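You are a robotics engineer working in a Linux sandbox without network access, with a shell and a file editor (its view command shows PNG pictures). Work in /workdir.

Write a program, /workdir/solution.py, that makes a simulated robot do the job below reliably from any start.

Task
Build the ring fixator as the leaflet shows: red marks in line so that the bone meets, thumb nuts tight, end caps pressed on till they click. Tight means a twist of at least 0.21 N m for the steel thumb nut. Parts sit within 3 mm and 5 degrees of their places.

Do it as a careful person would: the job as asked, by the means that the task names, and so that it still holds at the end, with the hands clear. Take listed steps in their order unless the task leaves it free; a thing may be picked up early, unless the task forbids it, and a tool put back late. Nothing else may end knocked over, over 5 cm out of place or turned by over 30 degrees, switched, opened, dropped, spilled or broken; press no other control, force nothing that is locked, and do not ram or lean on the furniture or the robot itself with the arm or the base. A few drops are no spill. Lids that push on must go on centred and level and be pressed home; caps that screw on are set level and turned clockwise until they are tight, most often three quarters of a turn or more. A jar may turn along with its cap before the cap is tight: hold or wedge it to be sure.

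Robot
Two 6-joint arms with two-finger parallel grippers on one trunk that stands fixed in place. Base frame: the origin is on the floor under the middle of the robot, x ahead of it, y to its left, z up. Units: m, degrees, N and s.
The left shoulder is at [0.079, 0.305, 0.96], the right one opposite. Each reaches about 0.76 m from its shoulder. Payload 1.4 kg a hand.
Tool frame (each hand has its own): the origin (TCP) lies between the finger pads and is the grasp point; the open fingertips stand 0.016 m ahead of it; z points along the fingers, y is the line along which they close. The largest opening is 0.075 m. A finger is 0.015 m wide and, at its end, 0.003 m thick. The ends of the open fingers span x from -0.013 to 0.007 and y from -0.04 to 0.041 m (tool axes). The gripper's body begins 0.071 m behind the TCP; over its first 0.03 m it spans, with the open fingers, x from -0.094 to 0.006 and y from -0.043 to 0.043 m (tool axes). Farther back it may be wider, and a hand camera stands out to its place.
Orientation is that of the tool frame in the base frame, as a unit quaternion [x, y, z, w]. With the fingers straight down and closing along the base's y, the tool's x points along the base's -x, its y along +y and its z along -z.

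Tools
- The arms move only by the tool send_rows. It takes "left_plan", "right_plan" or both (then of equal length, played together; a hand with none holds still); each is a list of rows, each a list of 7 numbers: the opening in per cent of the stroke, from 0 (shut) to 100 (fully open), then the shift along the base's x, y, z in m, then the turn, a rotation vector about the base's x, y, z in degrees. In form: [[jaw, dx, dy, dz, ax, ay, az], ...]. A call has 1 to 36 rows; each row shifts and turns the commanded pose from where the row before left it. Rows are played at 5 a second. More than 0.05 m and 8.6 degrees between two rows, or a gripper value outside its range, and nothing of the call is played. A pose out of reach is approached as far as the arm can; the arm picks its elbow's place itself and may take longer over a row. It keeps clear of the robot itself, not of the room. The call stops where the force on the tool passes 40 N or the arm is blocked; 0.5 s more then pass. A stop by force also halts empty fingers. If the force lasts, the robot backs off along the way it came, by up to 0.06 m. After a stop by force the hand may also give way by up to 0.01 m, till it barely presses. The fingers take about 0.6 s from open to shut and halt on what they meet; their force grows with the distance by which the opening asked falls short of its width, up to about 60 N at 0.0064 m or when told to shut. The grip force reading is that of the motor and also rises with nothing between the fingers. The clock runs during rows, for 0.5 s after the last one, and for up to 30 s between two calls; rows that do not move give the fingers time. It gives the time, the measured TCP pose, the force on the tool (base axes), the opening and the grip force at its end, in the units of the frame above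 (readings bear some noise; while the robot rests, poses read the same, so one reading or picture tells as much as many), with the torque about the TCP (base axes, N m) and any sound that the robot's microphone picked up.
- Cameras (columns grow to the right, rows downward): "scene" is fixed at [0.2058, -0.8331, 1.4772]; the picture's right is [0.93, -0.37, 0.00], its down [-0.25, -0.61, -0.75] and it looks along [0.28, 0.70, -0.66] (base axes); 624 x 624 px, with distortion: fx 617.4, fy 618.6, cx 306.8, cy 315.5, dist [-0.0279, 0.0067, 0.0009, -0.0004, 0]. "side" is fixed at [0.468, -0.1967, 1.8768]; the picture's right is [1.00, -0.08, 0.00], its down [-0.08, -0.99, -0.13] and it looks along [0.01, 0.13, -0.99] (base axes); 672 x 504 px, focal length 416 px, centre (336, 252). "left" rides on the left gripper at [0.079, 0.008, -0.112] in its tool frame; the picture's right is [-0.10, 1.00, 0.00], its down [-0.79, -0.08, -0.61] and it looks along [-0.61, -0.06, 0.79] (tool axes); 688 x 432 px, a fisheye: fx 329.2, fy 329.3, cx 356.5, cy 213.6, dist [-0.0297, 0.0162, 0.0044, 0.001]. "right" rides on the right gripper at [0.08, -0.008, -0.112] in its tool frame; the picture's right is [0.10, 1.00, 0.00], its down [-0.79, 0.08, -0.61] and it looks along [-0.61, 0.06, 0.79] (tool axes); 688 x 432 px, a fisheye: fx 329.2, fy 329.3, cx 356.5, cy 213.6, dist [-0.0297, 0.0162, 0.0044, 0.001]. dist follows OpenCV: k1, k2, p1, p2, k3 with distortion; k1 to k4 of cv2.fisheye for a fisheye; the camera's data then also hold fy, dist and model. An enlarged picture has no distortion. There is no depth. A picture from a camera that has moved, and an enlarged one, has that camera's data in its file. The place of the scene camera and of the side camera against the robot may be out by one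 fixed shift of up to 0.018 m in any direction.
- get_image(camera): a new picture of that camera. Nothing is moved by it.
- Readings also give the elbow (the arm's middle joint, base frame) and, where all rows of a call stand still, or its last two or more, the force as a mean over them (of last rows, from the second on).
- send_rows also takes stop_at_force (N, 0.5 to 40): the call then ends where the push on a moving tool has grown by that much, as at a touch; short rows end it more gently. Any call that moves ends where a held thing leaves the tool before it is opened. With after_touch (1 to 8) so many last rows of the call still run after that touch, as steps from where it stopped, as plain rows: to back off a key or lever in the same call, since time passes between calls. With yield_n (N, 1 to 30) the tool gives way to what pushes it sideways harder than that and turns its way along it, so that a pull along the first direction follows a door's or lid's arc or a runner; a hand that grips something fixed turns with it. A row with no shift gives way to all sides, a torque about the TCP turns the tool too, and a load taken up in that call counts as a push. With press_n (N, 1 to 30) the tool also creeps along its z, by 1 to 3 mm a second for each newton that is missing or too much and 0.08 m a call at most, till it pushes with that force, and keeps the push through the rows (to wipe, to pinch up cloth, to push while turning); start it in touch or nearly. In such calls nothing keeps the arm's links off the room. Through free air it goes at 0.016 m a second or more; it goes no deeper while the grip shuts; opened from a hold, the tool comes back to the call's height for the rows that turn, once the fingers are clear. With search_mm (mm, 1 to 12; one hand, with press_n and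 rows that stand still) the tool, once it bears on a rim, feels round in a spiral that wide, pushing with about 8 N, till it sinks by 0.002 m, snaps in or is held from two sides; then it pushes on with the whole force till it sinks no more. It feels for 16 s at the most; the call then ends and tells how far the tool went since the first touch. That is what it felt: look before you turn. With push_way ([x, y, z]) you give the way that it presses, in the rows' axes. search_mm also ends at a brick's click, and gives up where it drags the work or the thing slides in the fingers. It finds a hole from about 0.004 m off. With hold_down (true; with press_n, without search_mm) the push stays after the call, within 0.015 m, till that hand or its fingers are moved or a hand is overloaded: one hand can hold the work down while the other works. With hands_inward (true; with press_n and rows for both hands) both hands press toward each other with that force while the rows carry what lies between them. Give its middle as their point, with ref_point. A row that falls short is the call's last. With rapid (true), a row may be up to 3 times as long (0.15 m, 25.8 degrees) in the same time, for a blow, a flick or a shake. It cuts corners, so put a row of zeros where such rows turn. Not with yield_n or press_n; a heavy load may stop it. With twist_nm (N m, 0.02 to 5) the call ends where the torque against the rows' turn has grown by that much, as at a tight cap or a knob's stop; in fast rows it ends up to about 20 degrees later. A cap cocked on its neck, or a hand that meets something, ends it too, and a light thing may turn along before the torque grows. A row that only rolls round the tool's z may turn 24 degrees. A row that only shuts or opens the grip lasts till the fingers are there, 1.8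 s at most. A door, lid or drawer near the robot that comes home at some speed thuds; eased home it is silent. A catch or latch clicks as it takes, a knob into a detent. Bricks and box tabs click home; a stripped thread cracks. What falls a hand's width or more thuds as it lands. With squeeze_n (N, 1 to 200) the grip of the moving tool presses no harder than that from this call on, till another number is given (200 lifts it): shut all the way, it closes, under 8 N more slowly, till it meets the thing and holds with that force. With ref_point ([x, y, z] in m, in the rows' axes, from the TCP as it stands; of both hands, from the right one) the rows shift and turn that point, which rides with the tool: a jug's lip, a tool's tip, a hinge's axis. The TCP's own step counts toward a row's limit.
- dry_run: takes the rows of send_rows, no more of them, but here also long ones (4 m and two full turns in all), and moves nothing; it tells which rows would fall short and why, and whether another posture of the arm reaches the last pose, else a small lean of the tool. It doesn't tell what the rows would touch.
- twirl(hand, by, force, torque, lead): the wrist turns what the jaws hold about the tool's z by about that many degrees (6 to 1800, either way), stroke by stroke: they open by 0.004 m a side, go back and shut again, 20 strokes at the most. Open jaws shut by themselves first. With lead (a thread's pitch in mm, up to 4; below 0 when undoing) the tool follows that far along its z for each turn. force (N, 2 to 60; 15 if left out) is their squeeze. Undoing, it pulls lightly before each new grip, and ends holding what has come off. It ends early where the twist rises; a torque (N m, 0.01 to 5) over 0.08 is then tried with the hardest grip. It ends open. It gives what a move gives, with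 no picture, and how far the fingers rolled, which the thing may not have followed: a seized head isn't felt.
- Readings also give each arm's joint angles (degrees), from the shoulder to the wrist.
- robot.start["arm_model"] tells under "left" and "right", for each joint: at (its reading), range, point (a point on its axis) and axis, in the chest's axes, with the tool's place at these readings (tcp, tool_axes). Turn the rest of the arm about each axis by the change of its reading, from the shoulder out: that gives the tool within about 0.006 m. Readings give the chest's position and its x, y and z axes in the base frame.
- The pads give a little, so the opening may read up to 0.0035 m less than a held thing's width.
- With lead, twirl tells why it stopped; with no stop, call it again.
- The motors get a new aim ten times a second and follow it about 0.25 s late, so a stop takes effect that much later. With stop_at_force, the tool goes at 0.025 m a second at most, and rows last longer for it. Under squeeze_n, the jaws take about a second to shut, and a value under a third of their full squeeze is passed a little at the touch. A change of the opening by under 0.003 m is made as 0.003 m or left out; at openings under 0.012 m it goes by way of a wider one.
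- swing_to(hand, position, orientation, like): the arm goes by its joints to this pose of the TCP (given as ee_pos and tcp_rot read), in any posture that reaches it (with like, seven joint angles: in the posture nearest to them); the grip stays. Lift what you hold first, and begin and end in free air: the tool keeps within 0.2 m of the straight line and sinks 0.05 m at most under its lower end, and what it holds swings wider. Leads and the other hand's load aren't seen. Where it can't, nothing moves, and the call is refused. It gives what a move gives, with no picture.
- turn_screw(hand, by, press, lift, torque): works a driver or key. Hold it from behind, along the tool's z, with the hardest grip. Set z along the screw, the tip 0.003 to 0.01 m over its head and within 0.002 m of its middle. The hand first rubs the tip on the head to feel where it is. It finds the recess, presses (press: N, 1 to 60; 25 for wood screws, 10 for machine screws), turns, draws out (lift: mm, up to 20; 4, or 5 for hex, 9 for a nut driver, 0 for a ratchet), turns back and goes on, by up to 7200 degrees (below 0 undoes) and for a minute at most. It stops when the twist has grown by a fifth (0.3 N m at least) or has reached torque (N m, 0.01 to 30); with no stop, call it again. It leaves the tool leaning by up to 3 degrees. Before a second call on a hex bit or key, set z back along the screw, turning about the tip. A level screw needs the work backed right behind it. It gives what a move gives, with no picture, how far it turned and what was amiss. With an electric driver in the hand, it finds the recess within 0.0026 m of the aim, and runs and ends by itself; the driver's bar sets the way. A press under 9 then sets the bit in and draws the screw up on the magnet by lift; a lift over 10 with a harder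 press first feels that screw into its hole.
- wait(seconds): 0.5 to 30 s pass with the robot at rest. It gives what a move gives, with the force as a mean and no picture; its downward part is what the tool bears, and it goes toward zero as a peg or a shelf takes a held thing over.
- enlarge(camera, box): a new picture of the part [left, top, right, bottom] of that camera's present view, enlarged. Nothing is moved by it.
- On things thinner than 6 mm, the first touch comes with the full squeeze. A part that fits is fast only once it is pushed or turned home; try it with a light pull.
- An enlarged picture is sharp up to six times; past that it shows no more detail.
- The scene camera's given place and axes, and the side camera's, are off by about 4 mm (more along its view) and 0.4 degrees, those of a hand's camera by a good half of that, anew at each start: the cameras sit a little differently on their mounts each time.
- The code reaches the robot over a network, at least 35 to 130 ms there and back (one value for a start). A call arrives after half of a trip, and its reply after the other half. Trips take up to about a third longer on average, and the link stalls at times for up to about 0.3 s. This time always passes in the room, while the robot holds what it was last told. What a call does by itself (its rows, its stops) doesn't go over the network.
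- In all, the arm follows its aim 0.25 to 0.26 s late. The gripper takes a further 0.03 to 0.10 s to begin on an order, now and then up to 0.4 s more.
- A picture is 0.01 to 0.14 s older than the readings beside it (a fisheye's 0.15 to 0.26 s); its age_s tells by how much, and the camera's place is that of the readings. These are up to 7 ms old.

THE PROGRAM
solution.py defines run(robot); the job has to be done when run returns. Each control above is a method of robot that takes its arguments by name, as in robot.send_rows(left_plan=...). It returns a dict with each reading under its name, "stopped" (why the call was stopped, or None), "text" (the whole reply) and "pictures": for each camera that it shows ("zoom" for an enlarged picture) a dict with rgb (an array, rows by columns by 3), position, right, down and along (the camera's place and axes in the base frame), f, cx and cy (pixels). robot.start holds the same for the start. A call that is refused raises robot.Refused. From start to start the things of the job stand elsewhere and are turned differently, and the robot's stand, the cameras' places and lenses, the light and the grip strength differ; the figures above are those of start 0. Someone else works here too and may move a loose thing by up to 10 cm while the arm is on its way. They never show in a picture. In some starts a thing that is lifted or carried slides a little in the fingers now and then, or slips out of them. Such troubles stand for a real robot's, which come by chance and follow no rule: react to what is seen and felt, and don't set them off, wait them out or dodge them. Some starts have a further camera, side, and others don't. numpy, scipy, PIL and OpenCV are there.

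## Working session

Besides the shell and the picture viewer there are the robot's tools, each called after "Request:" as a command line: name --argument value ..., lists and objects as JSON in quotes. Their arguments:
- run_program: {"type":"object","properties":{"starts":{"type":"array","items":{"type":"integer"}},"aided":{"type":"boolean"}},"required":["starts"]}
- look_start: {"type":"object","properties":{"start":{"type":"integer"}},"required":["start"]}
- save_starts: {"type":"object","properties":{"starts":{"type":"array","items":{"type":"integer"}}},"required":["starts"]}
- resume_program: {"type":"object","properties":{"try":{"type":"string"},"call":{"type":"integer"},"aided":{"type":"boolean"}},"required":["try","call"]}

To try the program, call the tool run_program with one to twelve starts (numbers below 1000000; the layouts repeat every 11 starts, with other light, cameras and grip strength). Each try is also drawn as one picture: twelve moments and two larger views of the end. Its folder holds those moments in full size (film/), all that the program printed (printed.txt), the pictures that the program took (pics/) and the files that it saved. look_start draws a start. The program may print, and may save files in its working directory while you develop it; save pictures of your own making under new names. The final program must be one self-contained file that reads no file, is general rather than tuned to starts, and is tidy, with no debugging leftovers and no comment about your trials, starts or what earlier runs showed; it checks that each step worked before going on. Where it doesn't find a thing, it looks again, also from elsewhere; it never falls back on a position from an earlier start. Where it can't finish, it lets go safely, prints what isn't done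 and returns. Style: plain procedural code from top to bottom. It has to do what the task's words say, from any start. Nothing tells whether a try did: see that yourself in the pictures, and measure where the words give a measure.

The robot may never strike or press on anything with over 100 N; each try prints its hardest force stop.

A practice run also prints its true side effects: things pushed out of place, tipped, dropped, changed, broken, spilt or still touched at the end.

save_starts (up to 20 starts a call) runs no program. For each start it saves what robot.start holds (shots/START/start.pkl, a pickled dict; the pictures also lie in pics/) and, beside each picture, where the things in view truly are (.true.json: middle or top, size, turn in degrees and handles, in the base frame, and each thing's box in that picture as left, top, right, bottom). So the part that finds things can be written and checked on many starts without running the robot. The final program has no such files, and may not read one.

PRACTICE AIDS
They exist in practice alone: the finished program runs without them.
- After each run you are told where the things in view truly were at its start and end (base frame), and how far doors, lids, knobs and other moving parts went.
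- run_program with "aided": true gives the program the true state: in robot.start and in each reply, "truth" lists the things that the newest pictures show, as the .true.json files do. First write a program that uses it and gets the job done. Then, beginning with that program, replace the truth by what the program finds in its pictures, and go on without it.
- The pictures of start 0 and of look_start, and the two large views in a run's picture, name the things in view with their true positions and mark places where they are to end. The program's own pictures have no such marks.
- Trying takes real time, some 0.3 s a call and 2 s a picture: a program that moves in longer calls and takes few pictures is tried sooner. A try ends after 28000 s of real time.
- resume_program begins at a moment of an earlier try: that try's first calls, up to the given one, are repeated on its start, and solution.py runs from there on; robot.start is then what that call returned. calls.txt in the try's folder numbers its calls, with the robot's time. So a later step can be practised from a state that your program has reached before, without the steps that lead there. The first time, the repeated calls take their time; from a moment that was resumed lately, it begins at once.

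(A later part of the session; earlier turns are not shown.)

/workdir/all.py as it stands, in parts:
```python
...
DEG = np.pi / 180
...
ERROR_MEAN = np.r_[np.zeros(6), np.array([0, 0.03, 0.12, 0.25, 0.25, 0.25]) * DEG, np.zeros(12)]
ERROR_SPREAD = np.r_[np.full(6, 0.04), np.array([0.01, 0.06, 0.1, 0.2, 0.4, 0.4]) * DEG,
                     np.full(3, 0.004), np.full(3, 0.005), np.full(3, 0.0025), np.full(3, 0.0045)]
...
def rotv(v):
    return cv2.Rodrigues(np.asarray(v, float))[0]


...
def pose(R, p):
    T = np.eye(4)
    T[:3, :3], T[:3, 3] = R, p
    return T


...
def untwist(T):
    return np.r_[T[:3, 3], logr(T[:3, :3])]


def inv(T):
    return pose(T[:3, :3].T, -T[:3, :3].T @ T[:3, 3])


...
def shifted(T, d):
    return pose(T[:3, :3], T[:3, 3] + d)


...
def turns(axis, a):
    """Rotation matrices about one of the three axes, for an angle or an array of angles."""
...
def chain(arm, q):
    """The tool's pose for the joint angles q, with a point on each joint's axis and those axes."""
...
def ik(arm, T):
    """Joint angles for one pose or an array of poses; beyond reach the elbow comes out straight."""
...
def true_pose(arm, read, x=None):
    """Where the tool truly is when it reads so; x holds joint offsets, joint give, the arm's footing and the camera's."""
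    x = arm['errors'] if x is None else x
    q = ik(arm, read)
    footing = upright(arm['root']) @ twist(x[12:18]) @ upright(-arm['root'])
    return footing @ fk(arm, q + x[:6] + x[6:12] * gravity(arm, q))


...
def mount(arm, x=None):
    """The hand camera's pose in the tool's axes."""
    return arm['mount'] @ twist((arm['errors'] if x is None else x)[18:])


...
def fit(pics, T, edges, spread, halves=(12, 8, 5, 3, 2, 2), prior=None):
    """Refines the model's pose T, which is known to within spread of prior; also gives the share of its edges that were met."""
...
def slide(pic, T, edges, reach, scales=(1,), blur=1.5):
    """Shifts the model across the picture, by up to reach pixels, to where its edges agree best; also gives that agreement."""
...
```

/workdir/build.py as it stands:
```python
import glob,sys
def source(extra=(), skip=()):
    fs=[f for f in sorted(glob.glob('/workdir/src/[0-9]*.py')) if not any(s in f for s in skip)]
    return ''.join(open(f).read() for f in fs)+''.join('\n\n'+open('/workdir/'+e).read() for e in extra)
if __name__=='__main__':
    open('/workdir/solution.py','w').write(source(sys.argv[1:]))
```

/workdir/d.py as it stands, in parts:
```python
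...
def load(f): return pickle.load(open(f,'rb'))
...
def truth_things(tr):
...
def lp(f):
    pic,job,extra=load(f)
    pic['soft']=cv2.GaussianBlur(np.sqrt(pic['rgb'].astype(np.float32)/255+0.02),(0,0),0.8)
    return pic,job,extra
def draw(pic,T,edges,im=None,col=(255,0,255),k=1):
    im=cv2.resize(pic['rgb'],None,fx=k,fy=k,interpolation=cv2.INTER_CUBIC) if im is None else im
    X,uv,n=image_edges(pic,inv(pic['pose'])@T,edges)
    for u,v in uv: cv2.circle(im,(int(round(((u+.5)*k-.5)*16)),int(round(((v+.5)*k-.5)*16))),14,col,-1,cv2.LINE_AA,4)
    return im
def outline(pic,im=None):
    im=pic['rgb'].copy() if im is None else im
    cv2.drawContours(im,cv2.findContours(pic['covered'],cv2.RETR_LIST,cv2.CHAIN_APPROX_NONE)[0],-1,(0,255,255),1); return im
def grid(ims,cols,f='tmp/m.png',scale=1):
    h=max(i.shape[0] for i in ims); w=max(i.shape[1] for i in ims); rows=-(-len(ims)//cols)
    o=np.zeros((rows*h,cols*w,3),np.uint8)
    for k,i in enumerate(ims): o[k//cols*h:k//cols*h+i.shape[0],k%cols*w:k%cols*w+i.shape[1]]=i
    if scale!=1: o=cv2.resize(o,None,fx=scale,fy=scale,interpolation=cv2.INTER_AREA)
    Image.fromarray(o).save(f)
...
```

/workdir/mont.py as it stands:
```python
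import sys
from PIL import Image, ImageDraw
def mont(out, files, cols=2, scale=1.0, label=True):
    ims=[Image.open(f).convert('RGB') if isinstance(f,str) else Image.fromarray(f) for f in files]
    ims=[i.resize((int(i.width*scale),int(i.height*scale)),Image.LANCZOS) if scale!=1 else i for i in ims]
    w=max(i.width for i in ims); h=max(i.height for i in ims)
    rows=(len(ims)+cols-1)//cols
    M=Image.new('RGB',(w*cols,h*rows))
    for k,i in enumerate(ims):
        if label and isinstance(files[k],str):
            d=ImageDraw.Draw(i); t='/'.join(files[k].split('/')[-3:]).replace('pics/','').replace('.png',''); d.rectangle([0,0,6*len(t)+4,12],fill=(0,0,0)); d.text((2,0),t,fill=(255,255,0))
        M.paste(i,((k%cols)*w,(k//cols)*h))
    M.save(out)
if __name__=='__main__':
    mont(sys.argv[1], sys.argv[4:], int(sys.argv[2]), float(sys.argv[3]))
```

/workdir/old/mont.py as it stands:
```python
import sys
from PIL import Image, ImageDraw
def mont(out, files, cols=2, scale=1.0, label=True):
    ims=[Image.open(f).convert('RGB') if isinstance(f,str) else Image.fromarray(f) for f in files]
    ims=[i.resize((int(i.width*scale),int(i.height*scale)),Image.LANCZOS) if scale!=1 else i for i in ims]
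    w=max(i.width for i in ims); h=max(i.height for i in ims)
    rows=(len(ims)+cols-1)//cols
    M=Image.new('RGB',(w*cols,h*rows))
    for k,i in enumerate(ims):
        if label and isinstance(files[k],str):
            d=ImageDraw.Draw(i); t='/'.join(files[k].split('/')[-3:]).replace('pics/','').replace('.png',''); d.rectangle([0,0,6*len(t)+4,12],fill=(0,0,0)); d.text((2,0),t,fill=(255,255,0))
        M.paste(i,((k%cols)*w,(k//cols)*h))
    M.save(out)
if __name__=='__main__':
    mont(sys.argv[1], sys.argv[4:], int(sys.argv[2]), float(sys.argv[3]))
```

Request:
run_program --starts '[7,3,15]' --aided true

```text
start 7: the program ran to its end; ended at 78 s after 57 calls; force stops 0; side effects: none; picture: runs/009_start7/film.png
truly, at the start (base frame, m): fixator base middle [0.483, -0.05, 0.826], turned -90.0 degrees; blue fixator ring middle [0.531, 0.146, 0.788], turned -6.0 degrees; gold fixator ring middle [0.464, -0.254, 0.786], turned -178.0 degrees; long spacer middle [0.471, 0.331, 0.775], turned -98.0 degrees; short spacer middle [0.478, 0.386, 0.768], turned -98.0 degrees; steel collar middle [0.501, -0.403, 0.752], turned -81.0 degrees; long spacer middle [0.525, 0.324, 0.775], turned -98.0 degrees; short spacer middle [0.533, 0.378, 0.768], turned -98.0 degrees; steel collar middle [0.555, -0.394, 0.752], turned -81.0 degrees; long spacer middle [0.58, 0.316, 0.775], turned -98.0 degrees; short spacer middle [0.587, 0.371, 0.768], turned -98.0 degrees; steel collar middle [0.61, -0.386, 0.752], turned -81.0 degrees; steel thumb nut middle [0.509, -0.452, 0.755], turned -81.0 degrees; end cap middle [0.517, -0.502, 0.756], turned -81.0 degrees; steel thumb nut middle [0.563, -0.444, 0.755], turned -81.0 degrees; end cap middle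 [0.571, -0.493, 0.756], turned -81.0 degrees
truly, at the end (base frame, m): fixator base middle [0.483, -0.05, 0.826], turned -90.0 degrees; blue fixator ring middle [0.531, 0.146, 0.788], turned -6.0 degrees; gold fixator ring middle [0.464, -0.254, 0.786], turned -178.0 degrees; long spacer middle [0.471, 0.331, 0.775], turned -98.0 degrees; short spacer middle [0.478, 0.386, 0.768], turned -98.0 degrees; steel collar middle [0.501, -0.403, 0.752], turned -81.0 degrees; long spacer middle [0.525, 0.324, 0.775], turned -98.0 degrees; short spacer middle [0.533, 0.378, 0.768], turned -98.0 degrees; steel collar middle [0.555, -0.394, 0.752], turned -81.0 degrees; long spacer middle [0.58, 0.316, 0.775], turned -98.0 degrees; short spacer middle [0.587, 0.371, 0.768], turned -98.0 degrees; steel collar middle [0.61, -0.386, 0.752], turned -81.0 degrees; steel thumb nut middle [0.509, -0.452, 0.755], turned -81.0 degrees; end cap middle [0.517, -0.502, 0.756], turned -81.0 degrees; steel thumb nut middle [0.563, -0.444, 0.755], turned -81.0 degrees; end cap middle [0.571, -0.493, 0.756], turned -81.0 degrees
left 9 rms [0.61 0.7  0.31 0.06 0.03 0.11] off [-0.  -0.6 -0.1  0.7  1.6 -1.3] cam [ 1.  -3.8  1.3] base [ 0.4761 -0.0567  0.7411] -0.38
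right 9 rms [0.51 0.42 0.21 0.05 0.04 0.1 ] off [-0.3 -0.5  0.1 -1.9  0.6 -1.6] cam [ 0.3 -3.2 -5.3] base [ 0.4761 -0.0567  0.7411] -0.38
checkpoint cal call 57 clock 77.5

start 3: the program ran to its end; ended at 70 s after 53 calls; force stops 0; side effects: none; picture: runs/009_start3/film.png
truly, at the start (base frame, m): fixator base middle [0.533, 0.0, 0.826], turned -90.0 degrees; blue fixator ring middle [0.601, 0.207, 0.788], turned -17.0 degrees; gold fixator ring middle [0.578, -0.231, 0.786], turned -172.0 degrees; long spacer middle [0.418, 0.349, 0.775], turned -75.0 degrees; short spacer middle [0.404, 0.402, 0.768], turned -75.0 degrees; steel collar middle [0.463, -0.381, 0.752], turned -84.0 degrees; long spacer middle [0.471, 0.363, 0.775], turned -75.0 degrees; short spacer middle [0.457, 0.416, 0.768], turned -75.0 degrees; steel collar middle [0.518, -0.375, 0.752], turned -84.0 degrees; long spacer middle [0.524, 0.378, 0.775], turned -75.0 degrees; short spacer middle [0.51, 0.431, 0.768], turned -75.0 degrees; steel collar middle [0.573, -0.37, 0.752], turned -84.0 degrees; steel thumb nut middle [0.468, -0.43, 0.755], turned -84.0 degrees; end cap middle [0.473, -0.48, 0.756], turned -84.0 degrees; steel thumb nut middle [0.523, -0.425, 0.755], turned -84.0 degrees; end cap middle [0.528, -0.475, 0.756], turned -84.0 degrees
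truly, at the end (base frame, m): fixator base middle [0.533, 0.0, 0.826], turned -90.0 degrees; blue fixator ring middle [0.601, 0.207, 0.788], turned -17.0 degrees; gold fixator ring middle [0.578, -0.231, 0.786], turned -172.0 degrees; long spacer middle [0.418, 0.349, 0.775], turned -75.0 degrees; short spacer middle [0.404, 0.402, 0.768], turned -75.0 degrees; steel collar middle [0.463, -0.381, 0.752], turned -84.0 degrees; long spacer middle [0.471, 0.363, 0.775], turned -75.0 degrees; short spacer middle [0.457, 0.416, 0.768], turned -75.0 degrees; steel collar middle [0.518, -0.375, 0.752], turned -84.0 degrees; long spacer middle [0.524, 0.378, 0.775], turned -75.0 degrees; short spacer middle [0.51, 0.431, 0.768], turned -75.0 degrees; steel collar middle [0.573, -0.37, 0.752], turned -84.0 degrees; steel thumb nut middle [0.468, -0.43, 0.755], turned -84.0 degrees; end cap middle [0.473, -0.48, 0.756], turned -84.0 degrees; steel thumb nut middle [0.523, -0.425, 0.755], turned -84.0 degrees; end cap middle [0.528, -0.475, 0.756], turned -84.0 degrees
left 7 rms [0.35 0.61 0.24 0.09 0.06 0.03] off [-0.  -0.3 -0.3  1.8  0.1 -3.5] cam [-0.1 -0.1 -3.6] base [ 0.5264 -0.005   0.7406] -0.01
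right 9 rms [0.48 0.64 0.32 0.04 0.03 0.09] off [-0.6 -0.8 -0.2  0.9 -1.7 -0. ] cam [ 1.1 -2.9  2.7] base [ 0.5264 -0.005   0.7406] -0.01
checkpoint cal call 53 clock 70.4

start 15: the program ran to its end; ended at 68 s after 47 calls; force stops 0; side effects: none; picture: runs/009_start15/film.png
truly, at the start (base frame, m): fixator base middle [0.533, 0.0, 0.826], turned -90.0 degrees; blue fixator ring middle [0.657, 0.206, 0.788], turned -5.0 degrees; gold fixator ring middle [0.652, -0.21, 0.786], turned -166.0 degrees; long spacer middle [0.37, 0.297, 0.775], turned -111.0 degrees; short spacer middle [0.389, 0.348, 0.768], turned -111.0 degrees; steel collar middle [0.405, -0.37, 0.752], turned -86.0 degrees; long spacer middle [0.421, 0.277, 0.775], turned -111.0 degrees; short spacer middle [0.441, 0.328, 0.768], turned -111.0 degrees; steel collar middle [0.459, -0.367, 0.752], turned -86.0 degrees; long spacer middle [0.473, 0.257, 0.775], turned -111.0 degrees; short spacer middle [0.492, 0.309, 0.768], turned -111.0 degrees; steel collar middle [0.514, -0.363, 0.752], turned -86.0 degrees; steel thumb nut middle [0.408, -0.42, 0.755], turned -86.0 degrees; end cap middle [0.411, -0.47, 0.756], turned -86.0 degrees; steel thumb nut middle [0.463, -0.416, 0.755], turned -86.0 degrees; end cap middle [0.466, -0.466, 0.756], turned -86.0 degrees
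truly, at the end (base frame, m): fixator base middle [0.533, 0.0, 0.826], turned -90.0 degrees; blue fixator ring middle [0.657, 0.206, 0.788], turned -5.0 degrees; gold fixator ring middle [0.652, -0.21, 0.786], turned -166.0 degrees; long spacer middle [0.37, 0.297, 0.775], turned -111.0 degrees; short spacer middle [0.389, 0.348, 0.768], turned -111.0 degrees; steel collar middle [0.405, -0.37, 0.752], turned -86.0 degrees; long spacer middle [0.421, 0.277, 0.775], turned -111.0 degrees; short spacer middle [0.441, 0.328, 0.768], turned -111.0 degrees; steel collar middle [0.459, -0.367, 0.752], turned -86.0 degrees; long spacer middle [0.473, 0.257, 0.775], turned -111.0 degrees; short spacer middle [0.492, 0.309, 0.768], turned -111.0 degrees; steel collar middle [0.514, -0.363, 0.752], turned -86.0 degrees; steel thumb nut middle [0.408, -0.42, 0.755], turned -86.0 degrees; end cap middle [0.411, -0.47, 0.756], turned -86.0 degrees; steel thumb nut middle [0.463, -0.416, 0.755], turned -86.0 degrees; end cap middle [0.466, -0.466, 0.756], turned -86.0 degrees
left 7 rms [2.15 2.21 1.   0.07 0.06 0.15] off [-0.  -1.   0.1 -4.2 -1.1 -0.3] cam [-0.   0.7  1.7] base [0.5471 0.0018 0.7374] -0.19
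right 6 rms [1.67 2.35 0.54 0.22 0.08 0.09] off [ 0.1  0.4 -0.7  2.9  0.5 -0.1] cam [-1.2 -1.6 -0.4] base [0.5471 0.0018 0.7374] -0.19
checkpoint cal call 47 clock 68.2
```

```bash
cd /workdir && cat > t10.py <<'E'
from d import *
import sys
D=sys.argv[1]; n,jobf=load(D+'/ck_cal.pkl'); ims=[]
for f in sorted(glob.glob(D+'/p_*.pkl')):
    pic,job,ex=lp(f)
    if pic.get('model')=='fisheye': continue
    arm=jobf['arms'][ex['hand']]
    g=job['base']; s,sc=slide(pic,g,base_edges,50,(0.96,0.98,1,1.02,1.04),2.5)
    F,share=fit([pic],s,base_edges,[0.01]*3+[0.05]*3,(24,16,12,12,8,8,5,3,2,2))
    print(f[-6:-4],ex['hand'],'%.2f %.2f'%(sc,share),(untwist(inv(g)@F)*([1000]*3+[57.3]*3)).round(1))
    im=draw(pic,g,base_edges,col=(0,255,0)); ims.append(draw(pic,F,base_edges,outline(pic,im)))
grid(ims[:12],4,scale=0.55)
E
python3 t10.py runs/009_start15
```

```text
03 left 0.40 0.52 [13.  -7.  -9.1  0.5  2.6  0.2]
05 left 0.52 0.87 [-3.  -5.2  4.6  0.   0.2 -0.3]
06 left 0.46 0.88 [ 2.4 -3.6  4.7  0.3  0.1  0.1]
07 left 0.55 0.86 [-0.7  1.2  1.1  0.  -0.  -0.1]
08 left 0.56 0.88 [-2.4  0.4  0.5  0.1  0.2 -0. ]
09 left 0.49 0.90 [-10.8  -4.4   2.3  -0.   -0.   -0.4]
10 left 0.56 0.88 [-1.  -1.2  0.5 -0.  -0.  -0.1]
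12 left 0.54 0.88 [-0.1  0.6  0.9  0.   0.2 -0. ]
14 left 0.00 0.00 [0. 0. 0. 0. 0. 0.]
16 right 0.43 0.89 [-0.4  7.6  6.9  1.6 -2.2 -0.5]
18 right 0.50 0.87 [-8.4 -0.4  4.1 -0.1  0.1  0.3]
19 right 0.52 0.83 [-0.4 -3.   1.3 -0.5  0.1 -0. ]
20 right 0.52 0.87 [-0.6 -3.6  2.1 -0.1 -0.4  0.1]
21 right 0.47 0.89 [-0.4 -9.4 -0.5  0.  -0.4  0.1]
22 right 0.56 0.84 [-0.3 -0.8 -1.4 -0.2  0.1  0.1]
24 right 0.56 0.92 [-1.  -3.1 -3.3 -0.3  0.1  0.3]
26 right 0.00 0.00 [0. 0. 0. 0. 0. 0.]
```

View /workdir/tmp/m.png

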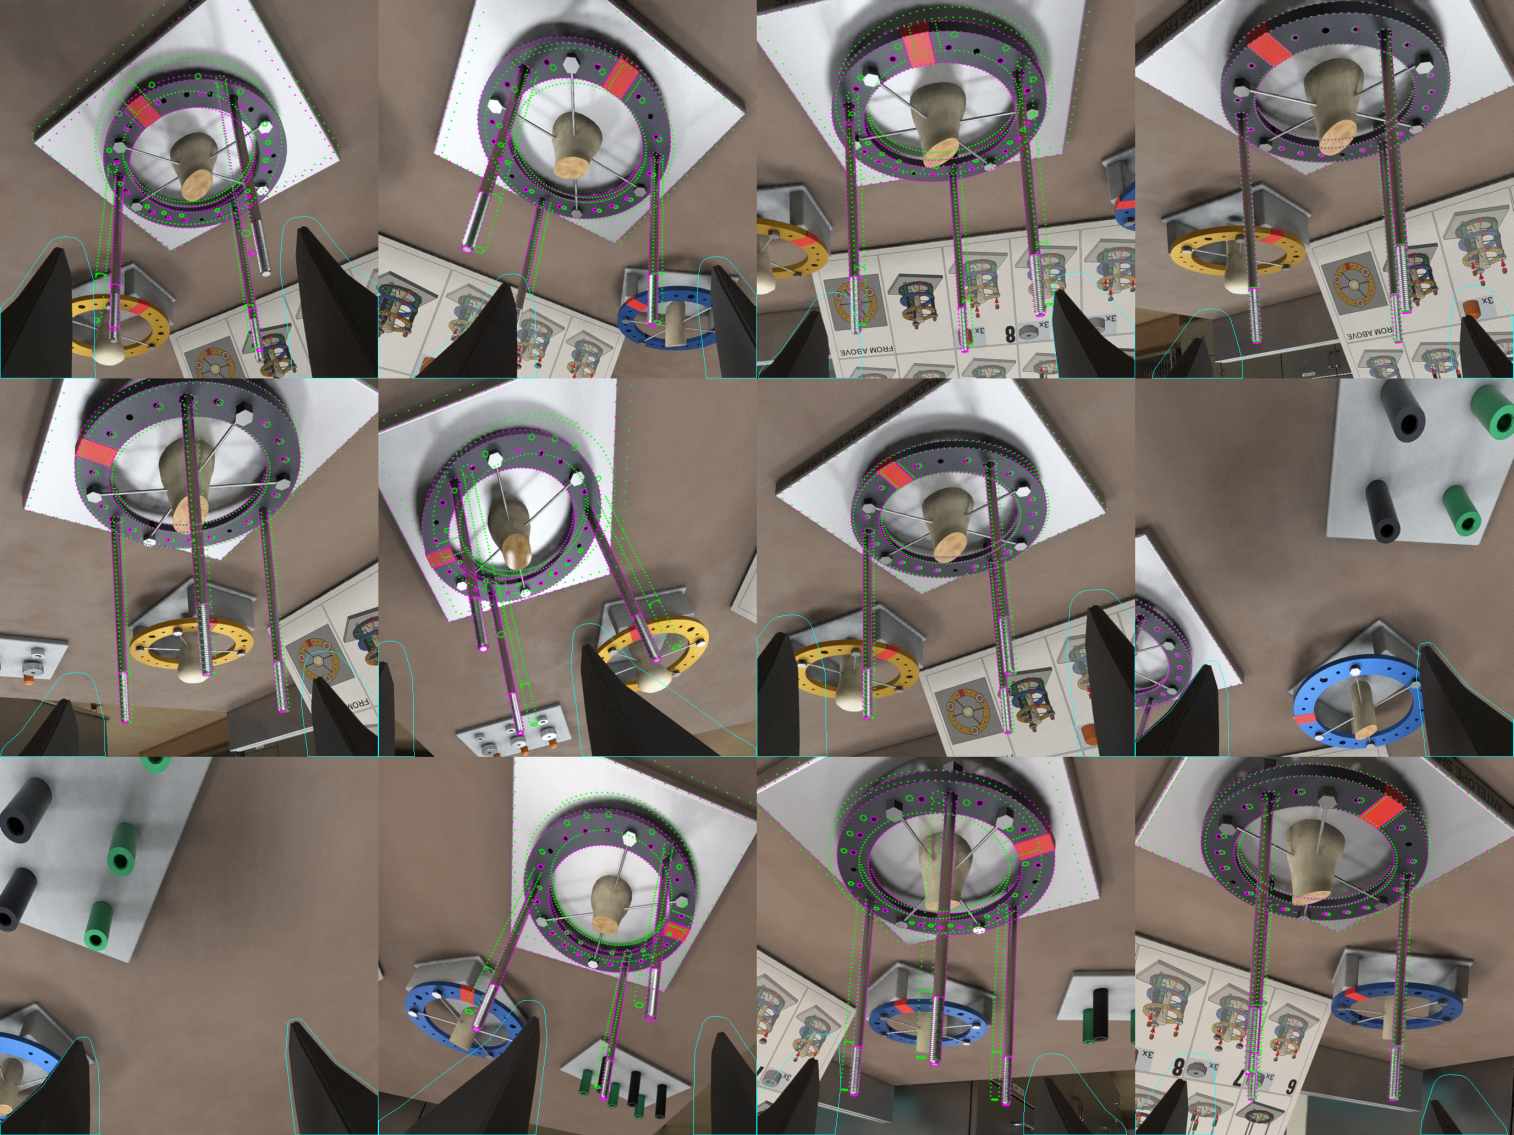

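```bash
cd /workdir && cat > t11.py <<'E'
from d import *
import sys
for D in sys.argv[1:]:
  n,job=load(D+'/ck_cal.pkl'); tr=truth_things(load(D+'/truth.pkl'))[0]
  for h,arm in job['arms'].items():
    S=arm['sightings']; B0=tr
    def rows(x): return np.array([untwist(inv(true_pose(arm,read,x))@B0@inv(C)@inv(mount(arm,x))) for read,C in S])
    o=least_squares(lambda x:np.r_[(rows(x)/([0.0004]*3+[0.002]*3)).ravel(),(x-ERROR_MEAN)/ERROR_SPREAD],ERROR_MEAN,x_scale=0.001); x=o.x
    print(D,h,'off',(x[:6]/DEG).round(2),'give',(x[6:12]/DEG).round(2),'foot',(x[12:15]*1000).round(1),(x[15:18]/DEG).round(2),'cam',(x[18:21]*1000).round(1),(x[21:]/DEG).round(2))
    for (read,C),r in zip(S,rows(x)):
        T=true_pose(arm,read,x); H=turns(2,ik(arm,read)[0]).T@T[:3,:3]
        print('   ',(ik(arm,read)/DEG).round(0),(H@r[:3]*1000).round(1),(H@r[3:]/DEG).round(2))
E
python3 t11.py runs/009_start15 runs/009_start7; cat runs/009_start15/calls.txt | head -30
```

```text
runs/009_start15 left off [ 0.62 -1.28  0.48 -4.5  -0.99  0.06] give [ 0.    0.13  0.04  0.41 -0.02  0.25] foot [-15.3  -6.7   4.4] [ 0.07 -0.24  0.01] cam [ 0.5 -1.1  0.8] [-0.02 -0.17 -0.13]
    [-33.  31.  69.  65.  -0.  -0.] [-0.  -2.6  2.1] [ 0.25  0.07 -0.21]
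    [-39.  52.  35.  86. -20. -76.] [-2.6  3.   0. ] [ 0.11 -0.07  0.04]
    [-46.  16. 102.  29. -25. -31.] [-0.5 -1.2  0.2] [-0.01 -0.13 -0.08]
    [-32.  -2. 126.  10.   1.  -0.] [ 0.1 -1.9 -0.2] [-0.14  0.05 -0.14]
    [-17.  16. 100.  31.  28.  31.] [-0.1 -2.1  0.2] [-0.03  0.   -0.08]
    [-24.  51.  35.  86.  22.  76.] [ 2.5  3.4 -1.7] [ 0.03 -0.09  0.28]
    [-31.  -1. 107.  46.   1.   0.] [ 0.5  0.4 -0.6] [0.01 0.09 0.03]
runs/009_start15 right off [ 1.02 -0.1  -0.99  3.8   0.68  0.44] give [0.   0.   0.1  0.19 0.44 0.2 ] foot [14.  -6.5 -7.9] [-0.28  0.16  0.02] cam [ 0.   2.1 -0.9] [-0.15 -0.19 -0.14]
    [ 24.  54.  29.  83. -21. -76.] [-2.1  2.6  0.2] [0.12 0.26 0.28]
    [ 18.  13. 104.  22. -27. -29.] [ 0.5 -2.   0.2] [-0.09 -0.2  -0.04]
    [ 33.  -6. 129.   3.  -0.   2.] [-0.2 -2.1 -0.4] [-0.2  -0.07 -0.12]
    [ 47.  12. 104.  24.  26.  32.] [-0.1 -1.7 -0.5] [ 0.02  0.2  -0.08]
    [41. 48. 40. 78. 20. 77.] [2.1 2.3 0.1] [ 0.23 -0.12 -0.17]
    [ 34.  -6. 110.  40.   1.   2.] [-0.   0.2  0.3] [ 0.09 -0.11 -0.09]
runs/009_start7 left off [ 0.38 -0.54 -0.11  0.67  1.6  -1.27] give [0.   0.06 0.11 0.29 0.11 0.29] foot [ 4.2  3.7 -0.8] [ 0.31 -0.58  0.01] cam [ 1.2 -4.   1.3] [-0.14  0.03 -0.04]
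    [-39.  37.  56.  72.   0.   0.] [0.3 1.2 0.1] [ 0.06 -0.04  0.17]
    [-50.  52.  33.  82. -11. -18.] [ 0.4  0.7 -0.1] [ 0.03 -0.04  0.04]
    [-49.  46.  44.  78. -22. -75.] [-0.5 -1.1 -0.4] [-0.02 -0.03 -0.21]
    [-55.  11. 106.  25. -28. -31.] [ 0.1  0.5 -0.3] [ 0.06  0.02 -0.01]
    [-40.  -7. 130.   6.  -1.   1.] [ 0.  -0.9  0. ] [ 0.03  0.03 -0.07]
    [-25.  11. 107.  25.  26.  32.] [-0.2 -0.5  0.3] [-0.04  0.03 -0.02]
    [-32.  45.  47.  76.  20.  77.] [-0.7  0.9  0.3] [ 0.   -0.01  0.16]
    [-31.  54.  30.  82.  10.  20.] [ 0.2 -1.2 -0. ] [-0.01 -0.   -0.14]
    [-40.  -6. 111.  43.  -0.   1.] [0.2 0.6 0.1] [-0.03  0.    0.08]
runs/009_start7 right off [ 0.05 -0.34  0.14 -2.01  0.61 -1.57] give [-0.    0.04  0.09  0.24  0.22  0.28] foot [-5.8  2.6  3. ] [-0.23 -0.39  0.  ] cam [ 0.2 -3.3 -5.2] [-0.17  0.1   0.05]
    [30. 21. 80. 64. -0.  0.] [ 0.2 -0.  -0.1] [ 0.   -0.05 -0.01]
    [ 19.  37.  61.  71. -12. -19.] [0.4 0.4 0. ] [ 0.02 -0.07  0.07]
    [ 21.  30.  73.  69. -22. -76.] [-0.6 -0.8 -0.2] [-0.04  0.01 -0.16]
    [ 12.   1. 117.  28. -30. -33.] [0.1 0.5 0. ] [0.04 0.03 0.09]
    [ 29. -20. 140.  11.  -2.   1.] [-0.1 -0.6  0.1] [ 0.03  0.01 -0.04]
    [ 47.   0. 118.  27.  27.  34.] [-0.  -0.1  0.1] [-0.02  0.08  0.04]
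    [39. 29. 73. 69. 20. 78.] [-0.5  0.9  0.1] [-0.03 -0.    0.15]
    [40. 36. 61. 71. 10. 20.] [ 0.3 -0.7  0.1] [-0.04 -0.02 -0.18]
    [ 29. -17. 121.  47.  -2.   0.] [0.1 0.6 0.1] [ 0.   -0.01  0.05]
1 3.0 s send_rows
2 6.3 s send_rows
3 6.4 s get_image
4 8.3 s send_rows
5 8.5 s get_image
6 8.7 s enlarge
7 12.2 s send_rows
8 12.3 s get_image
9 12.5 s enlarge
10 15.5 s send_rows
11 15.6 s enlarge
12 18.0 s send_rows
13 18.2 s enlarge
14 20.6 s send_rows
15 20.8 s enlarge
16 24.0 s send_rows
17 24.2 s enlarge
18 28.3 s send_rows
19 28.5 s enlarge
20 31.4 s send_rows
21 31.6 s get_image
22 31.7 s enlarge
23 33.9 s send_rows
24 34.0 s get_image
25 34.2 s enlarge
26 37.3 s send_rows
27 43.3 s send_rows
28 43.5 s get_image
29 43.7 s enlarge
30 46.6 s send_rows
```

```bash
cd /workdir && cat > t12.py <<'E'
from d import *
import sys
def history(D,job,h):
    """per picture call: commanded joint path so far, readings"""
    log=load(D+'/log.pkl'); arm=job['arms'][h]; out=[]; 
    last=None; rows=[]
    for n,name,kw,r in log:
        if name=='send_rows':
            last=r
            if h+'_plan' in kw: rows.append((kw[h+'_plan'],r))
        elif kw['camera']==h and name=='enlarge': out.append((n,list(rows),last))
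    return out
def rp(r,h): return pose(Rotation.from_quat(r[h+'_tcp_rot']).as_matrix(), r[h+'_ee_pos'])
for D in sys.argv[1:]:
  n,job=load(D+'/ck_cal.pkl'); tr=truth_things(load(D+'/truth.pkl'))[0]
  for h,arm in job['arms'].items():
    S=arm['sightings']; B0=tr; H=history(D,job,h); F=[]
    for read,C in S:
        n,rows,r=min(H,key=lambda x:np.linalg.norm(x[2][h+'_ee_pos']-read[:3,3]))
        T=rp(r,h); q=ik(arm,T); _,P,A=chain(arm,q)
        tau=np.array([A[j]@(np.cross(T[:3,3]-P[j],r[h+'_force'])+r[h+'_torque']) for j in range(6)])
        # walk the last call backwards
        qs=[q]
        for row in rows[-1][0][::-1]:
            row=np.array(row); T=pose(rotv(-row[4:]*DEG)@T[:3,:3],T[:3,3]-row[1:4]); qs.append(ik(arm,T))
        qs=np.array(qs[::-1]); link=qs[0].copy(); b=0.4*DEG
        for x in qs: link=np.clip(link,x-b,x+b)
        F.append(((link-qs[-1])/b,tau))
    def rows(x): return np.array([untwist(inv(true_pose(arm,read,np.r_[x[:6]+x[24:30]*f[0],x[6:24]]))@B0@inv(C)@inv(mount(arm,x[:24]))) for (read,C),f in zip(S,F)])
    sp=ERROR_SPREAD.copy(); sp[0]=0.01
    o=least_squares(lambda x:np.r_[(rows(x)/([0.0004]*3+[0.002]*3)).ravel(),(x[:24]-ERROR_MEAN)/sp,x[24:]/0.003],np.r_[ERROR_MEAN,np.zeros(6)],x_scale=0.001); x=o.x
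    print(D,h,'off',(x[:6]/DEG).round(2),'give',(x[6:12]/DEG).round(2),'foot',(x[12:15]*1000).round(1),(x[15:18]/DEG).round(2),'cam',(x[18:21]*1000).round(1),(x[21:24]/DEG).round(2),'play',(x[24:]/DEG).round(2))
    for (read,C),r,f in zip(S,rows(x),F):
        T=true_pose(arm,read,x[:24]); Hh=turns(2,ik(arm,read)[0]).T@T[:3,:3]
        print('   ',(ik(arm,read)/DEG).round(0),(Hh@r[:3]*1000).round(1),(Hh@r[3:]/DEG).round(2),f[0].round(1),f[1].round(2))
E
python3 t12.py runs/009_start15 runs/009_start7 | cut -c1-230
```

```text
runs/009_start15 left off [ 0.47 -0.67  0.1  -4.33 -1.2   0.21] give [0.   0.12 0.04 0.14 0.59 0.24] foot [-16.7  -7.7   1.4] [-0.09 -0.25  0.12] cam [ 1.8  1.5 -1.2] [-0.1  -0.21 -0.21] play [0.32 0.12 0.19 0.22 0.07 0.14]
    [-33.  31.  69.  65.  -0.  -0.] [-0.4  0.   0.6] [0.19 0.17 0.08] [-1. -1. -1.  1. -1. -1.] [ 0.25 -0.26 -0.22 -0.07 -0.12  0.04]
    [-39.  52.  35.  86. -20. -76.] [-1.3  1.8  0.4] [0.06 0.02 0.01] [ 1. -1.  1. -1.  1.  1.] [-0.18  0.15 -0.02 -0.15  0.03 -0.02]
    [-46.  16. 102.  29. -25. -31.] [ 0.  -1.7  0.5] [ 0.07 -0.14 -0.34] [ 1.  1. -1.  1.  1. -1.] [ 0.   -0.09 -0.19 -0.11 -0.01 -0.03]
    [-32.  -2. 126.  10.   1.  -0.] [ 0.3  0.3 -0.1] [-0.13  0.02  0.06] [-1.  1. -1.  1. -1. -1.] [ 0.21 -0.   -0.11 -0.08 -0.13  0.04]
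    [-17.  16. 100.  31.  28.  31.] [-0.3 -0.7  0.7] [-0.09  0.14  0.1 ] [-1. -1.  1. -1. -1. -1.] [-0.14  0.1   0.17  0.1   0.03 -0.03]
    [-24.  51.  35.  86.  22.  76.] [ 1.6  1.4 -1.2] [ 0.04 -0.1  -0.01] [ 1. -1.  1. -1.  1. -1.] [-0.13  0.07  0.07  0.05  0.04 -0.02]
    [-31.  -1. 107.  46.   1.   0.] [ 0.2 -1.6 -0.9] [-0.04 -0.04 -0.05] [ 1.  1. -1.  1.  1.  1.] [ 0.03 -0.28 -0.31 -0.11 -0.05  0.05]
runs/009_start15 right off [ 1.11  0.02 -1.08  3.41  1.    0.8 ] give [-0.   -0.04  0.13  0.32  0.76  0.23] foot [15.2 -9.2 -4.7] [-0.52  0.4   0.28] cam [ 0.8  0.2 -0.8] [-0.06 -0.13 -0.11] play [-0.15 -0.13 -0.12 -0.24 -0.48  0.
    [ 24.  54.  29.  83. -21. -76.] [-1.3  1.7  0.1] [0.14 0.07 0.11] [-1. -1.  1. -1.  1.  1.] [ 0.21  0.83  0.86  0.67 -0.04  0.12]
    [ 18.  13. 104.  22. -27. -29.] [ 0.4 -1.4 -0.2] [-0.17 -0.15 -0.12] [ 1.  1. -1.  1.  1. -1.] [ 0.02  0.05 -0.18 -0.16  0.01 -0.02]
    [ 33.  -6. 129.   3.  -0.   2.] [-0.3 -1.2 -0.4] [ 0.09 -0.01  0.17] [-1.  1. -1.  1. -1. -1.] [-0.13  0.09 -0.13 -0.1   0.04  0.01]
    [ 47.  12. 104.  24.  26.  32.] [ 0.2 -1.5 -0.1] [0.35 0.07 0.07] [-1. -1.  1. -1. -1. -1.] [ 0.34 -0.56 -0.67 -0.28 -0.05  0.01]
    [41. 48. 40. 78. 20. 77.] [1.3 1.5 0.1] [-0.1  -0.01 -0.15] [ 1. -1.  1. -1.  1. -1.] [ 0.68  0.76  0.6   0.28 -0.27 -0.07]
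    [ 34.  -6. 110.  40.   1.   2.] [-0.2  0.3  0.4] [-0.24 -0.02 -0.07] [ 1.  1. -1.  1.  1.  1.] [-0.15 -0.2  -0.21 -0.06  0.08 -0.01]
runs/009_start7 left off [ 0.31 -0.22 -0.41  0.84  1.52 -1.24] give [-0.    0.05  0.11  0.22  0.32  0.25] foot [ 3.5  4.  -2.9] [ 0.26 -0.58  0.08] cam [ 1.3 -2.2  0.8] [-0.17 -0.   -0.06] play [0.13 0.04 0.   0.   0.04 0.02]
    [-39.  37.  56.  72.   0.   0.] [-0.1  0.1 -0. ] [ 0.02 -0.    0.02] [ 1. -1.  1.  1. -1. -1.] [ 0.04 -0.06  0.07  0.14  0.   -0.02]
    [-50.  52.  33.  82. -11. -18.] [ 0.2 -0.1 -0.2] [ 0.05  0.02 -0.04] [ 1. -1.  1. -1.  1.  1.] [ 0.04  0.14  0.37  0.43 -0.01  0.03]
    [-49.  46.  44.  78. -22. -75.] [-0.2 -0.1  0. ] [-0.03 -0.05 -0.02] [-1.  1. -1.  1.  1.  1.] [ 0.09 -0.17 -0.19 -0.13 -0.03 -0.03]
    [-55.  11. 106.  25. -28. -31.] [ 0.   0.2 -0.2] [ 0.08  0.01 -0.11] [ 1.  1. -1.  1.  1. -1.] [ 0.2   0.1   0.16  0.07 -0.03 -0.  ]
    [-40.  -7. 130.   6.  -1.   1.] [ 0.2 -0.1  0. ] [ 0.01 -0.    0.  ] [-1.  1. -1.  1. -1. -1.] [-0.35  0.11  0.13  0.03  0.14 -0.02]
    [-25.  11. 107.  25.  26.  32.] [-0.   0.   0.1] [-0.08  0.04  0.06] [-1. -1.  1. -1. -1. -1.] [-0.17  0.21  0.19  0.06  0.03 -0.03]
    [-32.  45.  47.  76.  20.  77.] [-0.1  0.1  0.2] [ 0.01 -0.02  0.04] [ 1. -1.  1. -1.  1. -1.] [ 0.36 -0.02  0.07  0.11 -0.09  0.01]
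    [-31.  54.  30.  82.  10.  20.] [0.2 0.  0. ] [0.01 0.04 0.04] [-1. -1.  1. -1.  1.  1.] [ 0.09 -0.49 -0.64 -0.58  0.    0.02]
    [-40.  -6. 111.  43.  -0.   1.] [-0.1 -0.   0. ] [-0.02 -0.05 -0.01] [ 1.  1. -1.  1.  1.  1.] [-0.19 -0.02 -0.17 -0.09  0.11 -0.01]
runs/009_start7 right off [ 0.08 -0.08 -0.32 -1.73  0.58 -1.54] give [0.   0.03 0.1  0.21 0.36 0.25] foot [-6.3  2.   0.8] [-0.2  -0.41  0.02] cam [ 0.3 -2.1 -5.5] [-0.19  0.07  0.03] play [ 0.11  0.01 -0.01 -0.    0.04  0.05]
    [30. 21. 80. 64. -0.  0.] [-0.   0.5 -0.1] [-0.01 -0.02  0.04] [-1.  -1.   1.   1.  -0.2 -0.8] [-0.14  0.33  0.41  0.17  0.07 -0.03]
    [ 19.  37.  61.  71. -12. -19.] [ 0.2 -0.4  0.1] [ 0.03 -0.02  0.01] [ 1. -1.  1. -1.  1.  1.] [0.11 0.41 0.91 0.73 0.   0.04]
    [ 21.  30.  73.  69. -22. -76.] [-0.3 -0.3 -0.1] [-0.06  0.01 -0.01] [-1.  1. -1.  1.  1.  1.] [-0.11  0.09 -0.41 -0.47  0.03 -0.08]
    [ 12.   1. 117.  28. -30. -33.] [0.1 0.2 0.1] [ 0.07  0.04 -0.03] [ 1.  1. -1.  1.  1. -1.] [-0.23 -0.15 -0.34 -0.19  0.12 -0.04]
    [ 29. -20. 140.  11.  -2.   1.] [ 0.  -0.2  0. ] [ 0.02 -0.02 -0.01] [-1.  1. -1.  1. -1. -1.] [-0.08 -0.05 -0.19 -0.13  0.03 -0.02]
    [ 47.   0. 118.  27.  27.  34.] [-0.1 -0.   0. ] [-0.05  0.06  0.06] [-1. -1.  1. -1. -1. -1.] [-0.16 -0.04 -0.02  0.    0.06 -0.02]
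    [39. 29. 73. 69. 20. 78.] [-0.2  0.3  0. ] [-0.   -0.02 -0.01] [ 1. -1.  1. -1.  1. -1.] [ 0.41  0.2   0.32  0.22 -0.17 -0.04]
    [40. 36. 61. 71. 10. 20.] [ 0.2 -0.1  0.1] [-0.01  0.03 -0.03] [-1. -1.  1. -1.  1.  1.] [ 0.19 -0.09  0.08  0.15 -0.1   0.  ]
    [ 29. -17. 121.  47.  -2.   0.] [ 0.1  0.1 -0.1] [-0.   -0.05 -0.  ] [ 1.  1. -1.  1.  1.  1.] [-0.06  0.14 -0.06 -0.19  0.02  0.01]
```

```bash
cd /workdir && cat > t13.py <<'E'
exec(open('t12.py').read().split('for D in sys')[0])
D='runs/009_start15'
n,job=load(D+'/ck_cal.pkl'); tr=truth_things(load(D+'/truth.pkl'))[0]
for h,arm in job['arms'].items():
    print(arm['mount'].round(4), arm['root'], {k:v for k,v in arm['lens'].items() if k in('f','cx','cy','dist')})
    S=arm['sightings']
    def rows(x): return np.array([untwist(inv(true_pose(arm,read,x[:24]))@tr@inv(shifted(C,C[:3,3]*x[24]))@inv(mount(arm,x[:24]))) for (read,C) in S])
    for name,idx in (('mount',range(18,24)),('foot',range(12,18)),('scale',[24]),('all',range(12,25))):
        sp=np.r_[ERROR_SPREAD,1e-5]; sp[0]=0.01; sp[list(idx)]=0.1; m=np.r_[ERROR_MEAN,0]
        o=least_squares(lambda x:np.r_[(rows(x)/([0.0004]*3+[0.002]*3)).ravel(),(x-m)/sp],m,x_scale=0.001); x=o.x
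        print(h,name,round(o.cost),'off',(x[:6]/DEG).round(2),'foot',(x[12:15]*1000).round(1),(x[15:18]/DEG).round(2),'cam',(x[18:21]*1000).round(1),(x[21:24]/DEG).round(2),x[24].round(4))
E
python3 t13.py | cut -c1-230
```

```text
[[-0.0959 -0.7885 -0.6075  0.0799]
 [ 0.9954 -0.0766 -0.0577  0.0073]
 [-0.001  -0.6102  0.7922 -0.1125]
 [ 0.      0.      0.      1.    ]] [0.0602 0.3001 0.96  ] {'f': 329.2, 'cx': 356.5, 'cy': 213.6, 'dist': array([-0.0297,  0.0162,  0.0044,  0.001 ])}
left mount 206 off [ 0.51 -1.26  0.5  -4.53 -1.   -0.36] foot [-15.5  -6.7   4.8] [ 0.08 -0.23  0.13] cam [ 1.4 -1.3  0.9] [-0.03 -0.44  0.19] -0.0
left foot 195 off [ 0.01 -0.68  0.66 -4.8  -1.    0.23] foot [-17.   -7.7   6.6] [-0.12 -0.5   0.81] cam [ 0.8 -1.8  1.4] [-0.01 -0.23 -0.19] 0.0
left scale 206 off [ 0.48 -1.28  0.48 -4.49 -0.99  0.03] foot [-15.2  -6.5   4.3] [ 0.08 -0.24  0.12] cam [ 0.4 -1.1  0.8] [-0.02 -0.16 -0.13] 0.0001
left all 193 off [ 0.01 -0.64  0.7  -4.9  -1.01 -0.43] foot [-17.6  -8.1   7.8] [-0.11 -0.46  0.87] cam [ 2.5 -2.3  1.6] [-0.03 -0.71  0.35] 0.0003
[[ 0.099  -0.7883 -0.6073  0.0801]
 [ 0.9951  0.0776  0.0614 -0.0075]
 [-0.0013 -0.6104  0.7921 -0.1128]
 [ 0.      0.      0.      1.    ]] [ 0.06   -0.2999  0.96  ] {'f': 329.2, 'cx': 356.5, 'cy': 213.6, 'dist': array([-0.0297,  0.0162,  0.0044,  0.001 ])}
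right mount 132 off [ 0.82 -0.14 -1.04  3.87  0.66  0.33] foot [14.1 -6.3 -8.7] [-0.29  0.18  0.2 ] cam [ 0.2  2.5 -1.2] [-0.15 -0.25 -0.07] -0.0
right foot 119 off [ 0.01 -0.94 -1.29  4.19  0.63  0.65] foot [ 16.   -7.5 -10.8] [-0.68  0.61  1.22] cam [ 0.4  3.1 -1.9] [-0.21 -0.26 -0.21] -0.0
right scale 133 off [ 0.79 -0.06 -0.97  3.79  0.67  0.4 ] foot [13.7 -6.1 -8. ] [-0.28  0.17  0.2 ] cam [-0.1  2.  -0.5] [-0.15 -0.17 -0.13] -0.0015
right all 116 off [ 0.01 -1.06 -1.37  4.34  0.61  0.39] foot [ 16.8  -7.8 -12.7] [-0.73  0.66  1.29] cam [ 1.2  4.1 -2.1] [-0.22 -0.5   0.01] -0.0011
```

```bash
cd /workdir && cat > t13.py <<'E'
exec(open('t12.py').read().split('for D in sys')[0])
D='runs/009_start15'
n,job=load(D+'/ck_cal.pkl'); tr=truth_things(load(D+'/truth.pkl'))[0]
for h,arm in job['arms'].items():
    S=arm['sightings']; H=history(D,job,h)
    for read,C in S:
        n,rows,r=min(H,key=lambda x:np.linalg.norm(x[2][h+'_ee_pos']-read[:3,3]))
        T=rp(r,h); Tt=tr@inv(C)@inv(arm['mount'])
        print(h,n,(ik(arm,read)/DEG).round(1),'pic-reply',((ik(arm,read)-ik(arm,T))/DEG).round(2),'true-read',((ik(arm,Tt)-ik(arm,read))/DEG).round(2),((Tt[:3,3]-read[:3,3])*1000).round(1))
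E
python3 t13.py | cut -c1-230; grep -c . runs/009_start15/calls.txt; python3 - <<'E'
import pickle
log=pickle.load(open('/workdir/runs/009_start15/log.pkl','rb'))
for n,name,kw,r in log:
    if 'truth' in r and name!='send_rows':
        print(n,name,[(t['centre'],t['yaw']) for t in r['truth'] if t['name']=='fixator base'])
E
```

```text
left 6 [-32.8  31.   68.7  64.6  -0.3  -0.5] pic-reply [-0.02  0.09 -0.15  0.02  0.15  0.02] true-read [-1.66 -2.41  2.8  -4.19 -1.88 -1.77] [  0.8 -10.7   5.9]
left 9 [-39.2  51.9  35.2  85.6 -19.6 -76. ] pic-reply [-0.03 -0.06  0.15  0.   -0.19 -0.01] true-read [-0.87 -4.68  8.51 -7.31 -1.54 -1.42] [ 2.9 -6.4  2.4]
left 11 [-45.7  15.9 101.7  29.5 -24.6 -30.5] pic-reply [ 0.05 -0.05 -0.08  0.04  0.09  0.14] true-read [-1.86 -1.88  1.68 -3.1  -2.42 -1.91] [-2.4 -9.9 10.7]
left 13 [-31.7  -1.7 125.6   9.8   1.   -0. ] pic-reply [-0.08  0.02 -0.1  -0.01 -0.08 -0.04] true-read [-2.23 -2.87  1.87 -3.09 -2.9  -1.65] [-2.7 -8.  14.2]
left 15 [-17.   15.7 100.1  30.9  27.6  30.7] pic-reply [-0.05  0.01 -0.12  0.04  0.09 -0.  ] true-read [-1.37 -3.24  3.45 -4.82 -2.06 -1.52] [-0.4 -5.8  9.6]
left 17 [-23.5  51.4  34.9  86.3  22.1  76. ] pic-reply [-0.07  0.07 -0.22  0.17  0.15 -0.05] true-read [-0.51 -4.15  7.83 -7.86 -1.4  -1.33] [ 7.6 -3.9  0.5]
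left 19 [-31.2  -0.6 107.4  46.1   1.4   0.2] pic-reply [-0.04 -0.01 -0.06  0.    0.07  0.06] true-read [-1.92 -2.58  1.83 -3.47 -2.29 -2.05] [ 1.1 -8.3  8.6]
right 29 [ 24.   54.3  29.   83.2 -20.8 -75.6] pic-reply [ 0.06  0.14 -0.47  0.27 -0.18  0.16] true-read [ -0.     8.36 -15.3   10.93   0.46  -0.86] [-6.1 -4.4 -7.2]
right 32 [ 17.7  12.7 104.1  22.4 -27.  -29.5] pic-reply [ 0.05 -0.03 -0.1  -0.02 -0.04  0.2 ] true-read [-0.8   2.66 -2.36  3.68  0.01 -1.23] [  0.9  -7.  -12.3]
right 34 [ 32.9  -5.8 128.8   2.7  -0.2   1.5] pic-reply [ 0.03 -0.04 -0.07 -0.02  0.03  0.1 ] true-read [-1.65  2.18 -0.65  2.   -0.87 -1.45] [  2.5 -10.4 -15.6]
right 36 [ 47.4  12.2 103.6  23.8  26.3  32.2] pic-reply [ 0.04 -0.01 -0.16  0.13  0.04  0.09] true-read [-1.33  1.33 -0.29  1.93 -0.46 -1.64] [  2.2 -12.2 -12.3]
right 38 [41.  47.7 39.8 78.  20.3 77.1] pic-reply [ 0.03 -0.17  0.21  0.04  0.12  0.12] true-read [-0.42  3.25 -4.76  4.69  0.46 -0.82] [-1.4 -8.1 -7.4]
right 40 [ 33.8  -5.6 110.3  40.4   0.6   2.4] pic-reply [ 0.07  0.05 -0.14  0.01  0.09  0.22] true-read [-1.41  1.74 -0.58  2.23 -0.28 -1.6 ] [  0.2 -10.5 -10. ]
47
3 get_image [([0.533, 0.0, 0.826], -90.0)]
5 get_image [([0.533, 0.0, 0.826], -90.0)]
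6 enlarge [([0.533, 0.0, 0.826], -90.0)]
8 get_image [([0.533, 0.0, 0.826], -90.0)]
9 enlarge [([0.533, 0.0, 0.826], -90.0)]
11 enlarge [([0.533, 0.0, 0.826], -90.0)]
13 enlarge [([0.533, 0.0, 0.826], -90.0)]
15 enlarge [([0.533, 0.0, 0.826], -90.0)]
17 enlarge [([0.533, 0.0, 0.826], -90.0)]
19 enlarge [([0.533, 0.0, 0.826], -90.0)]
21 get_image [([0.533, 0.0, 0.826], -90.0)]
22 enlarge [([0.533, 0.0, 0.826], -90.0)]
24 get_image [([0.533, 0.0, 0.826], -90.0)]
25 enlarge [([0.533, 0.0, 0.826], -90.0)]
28 get_image [([0.533, 0.0, 0.826], -90.0)]
29 enlarge [([0.533, 0.0, 0.826], -90.0)]
31 get_image [([0.533, 0.0, 0.826], -90.0)]
32 enlarge [([0.533, 0.0, 0.826], -90.0)]
34 enlarge [([0.533, 0.0, 0.826], -90.0)]
36 enlarge [([0.533, 0.0, 0.826], -90.0)]
38 enlarge [([0.533, 0.0, 0.826], -90.0)]
40 enlarge [([0.533, 0.0, 0.826], -90.0)]
42 get_image [([0.533, 0.0, 0.826], -90.0)]
43 enlarge [([0.533, 0.0, 0.826], -90.0)]
45 get_image [([0.533, 0.0, 0.826], -90.0)]
46 enlarge [([0.533, 0.0, 0.826], -90.0)]
```

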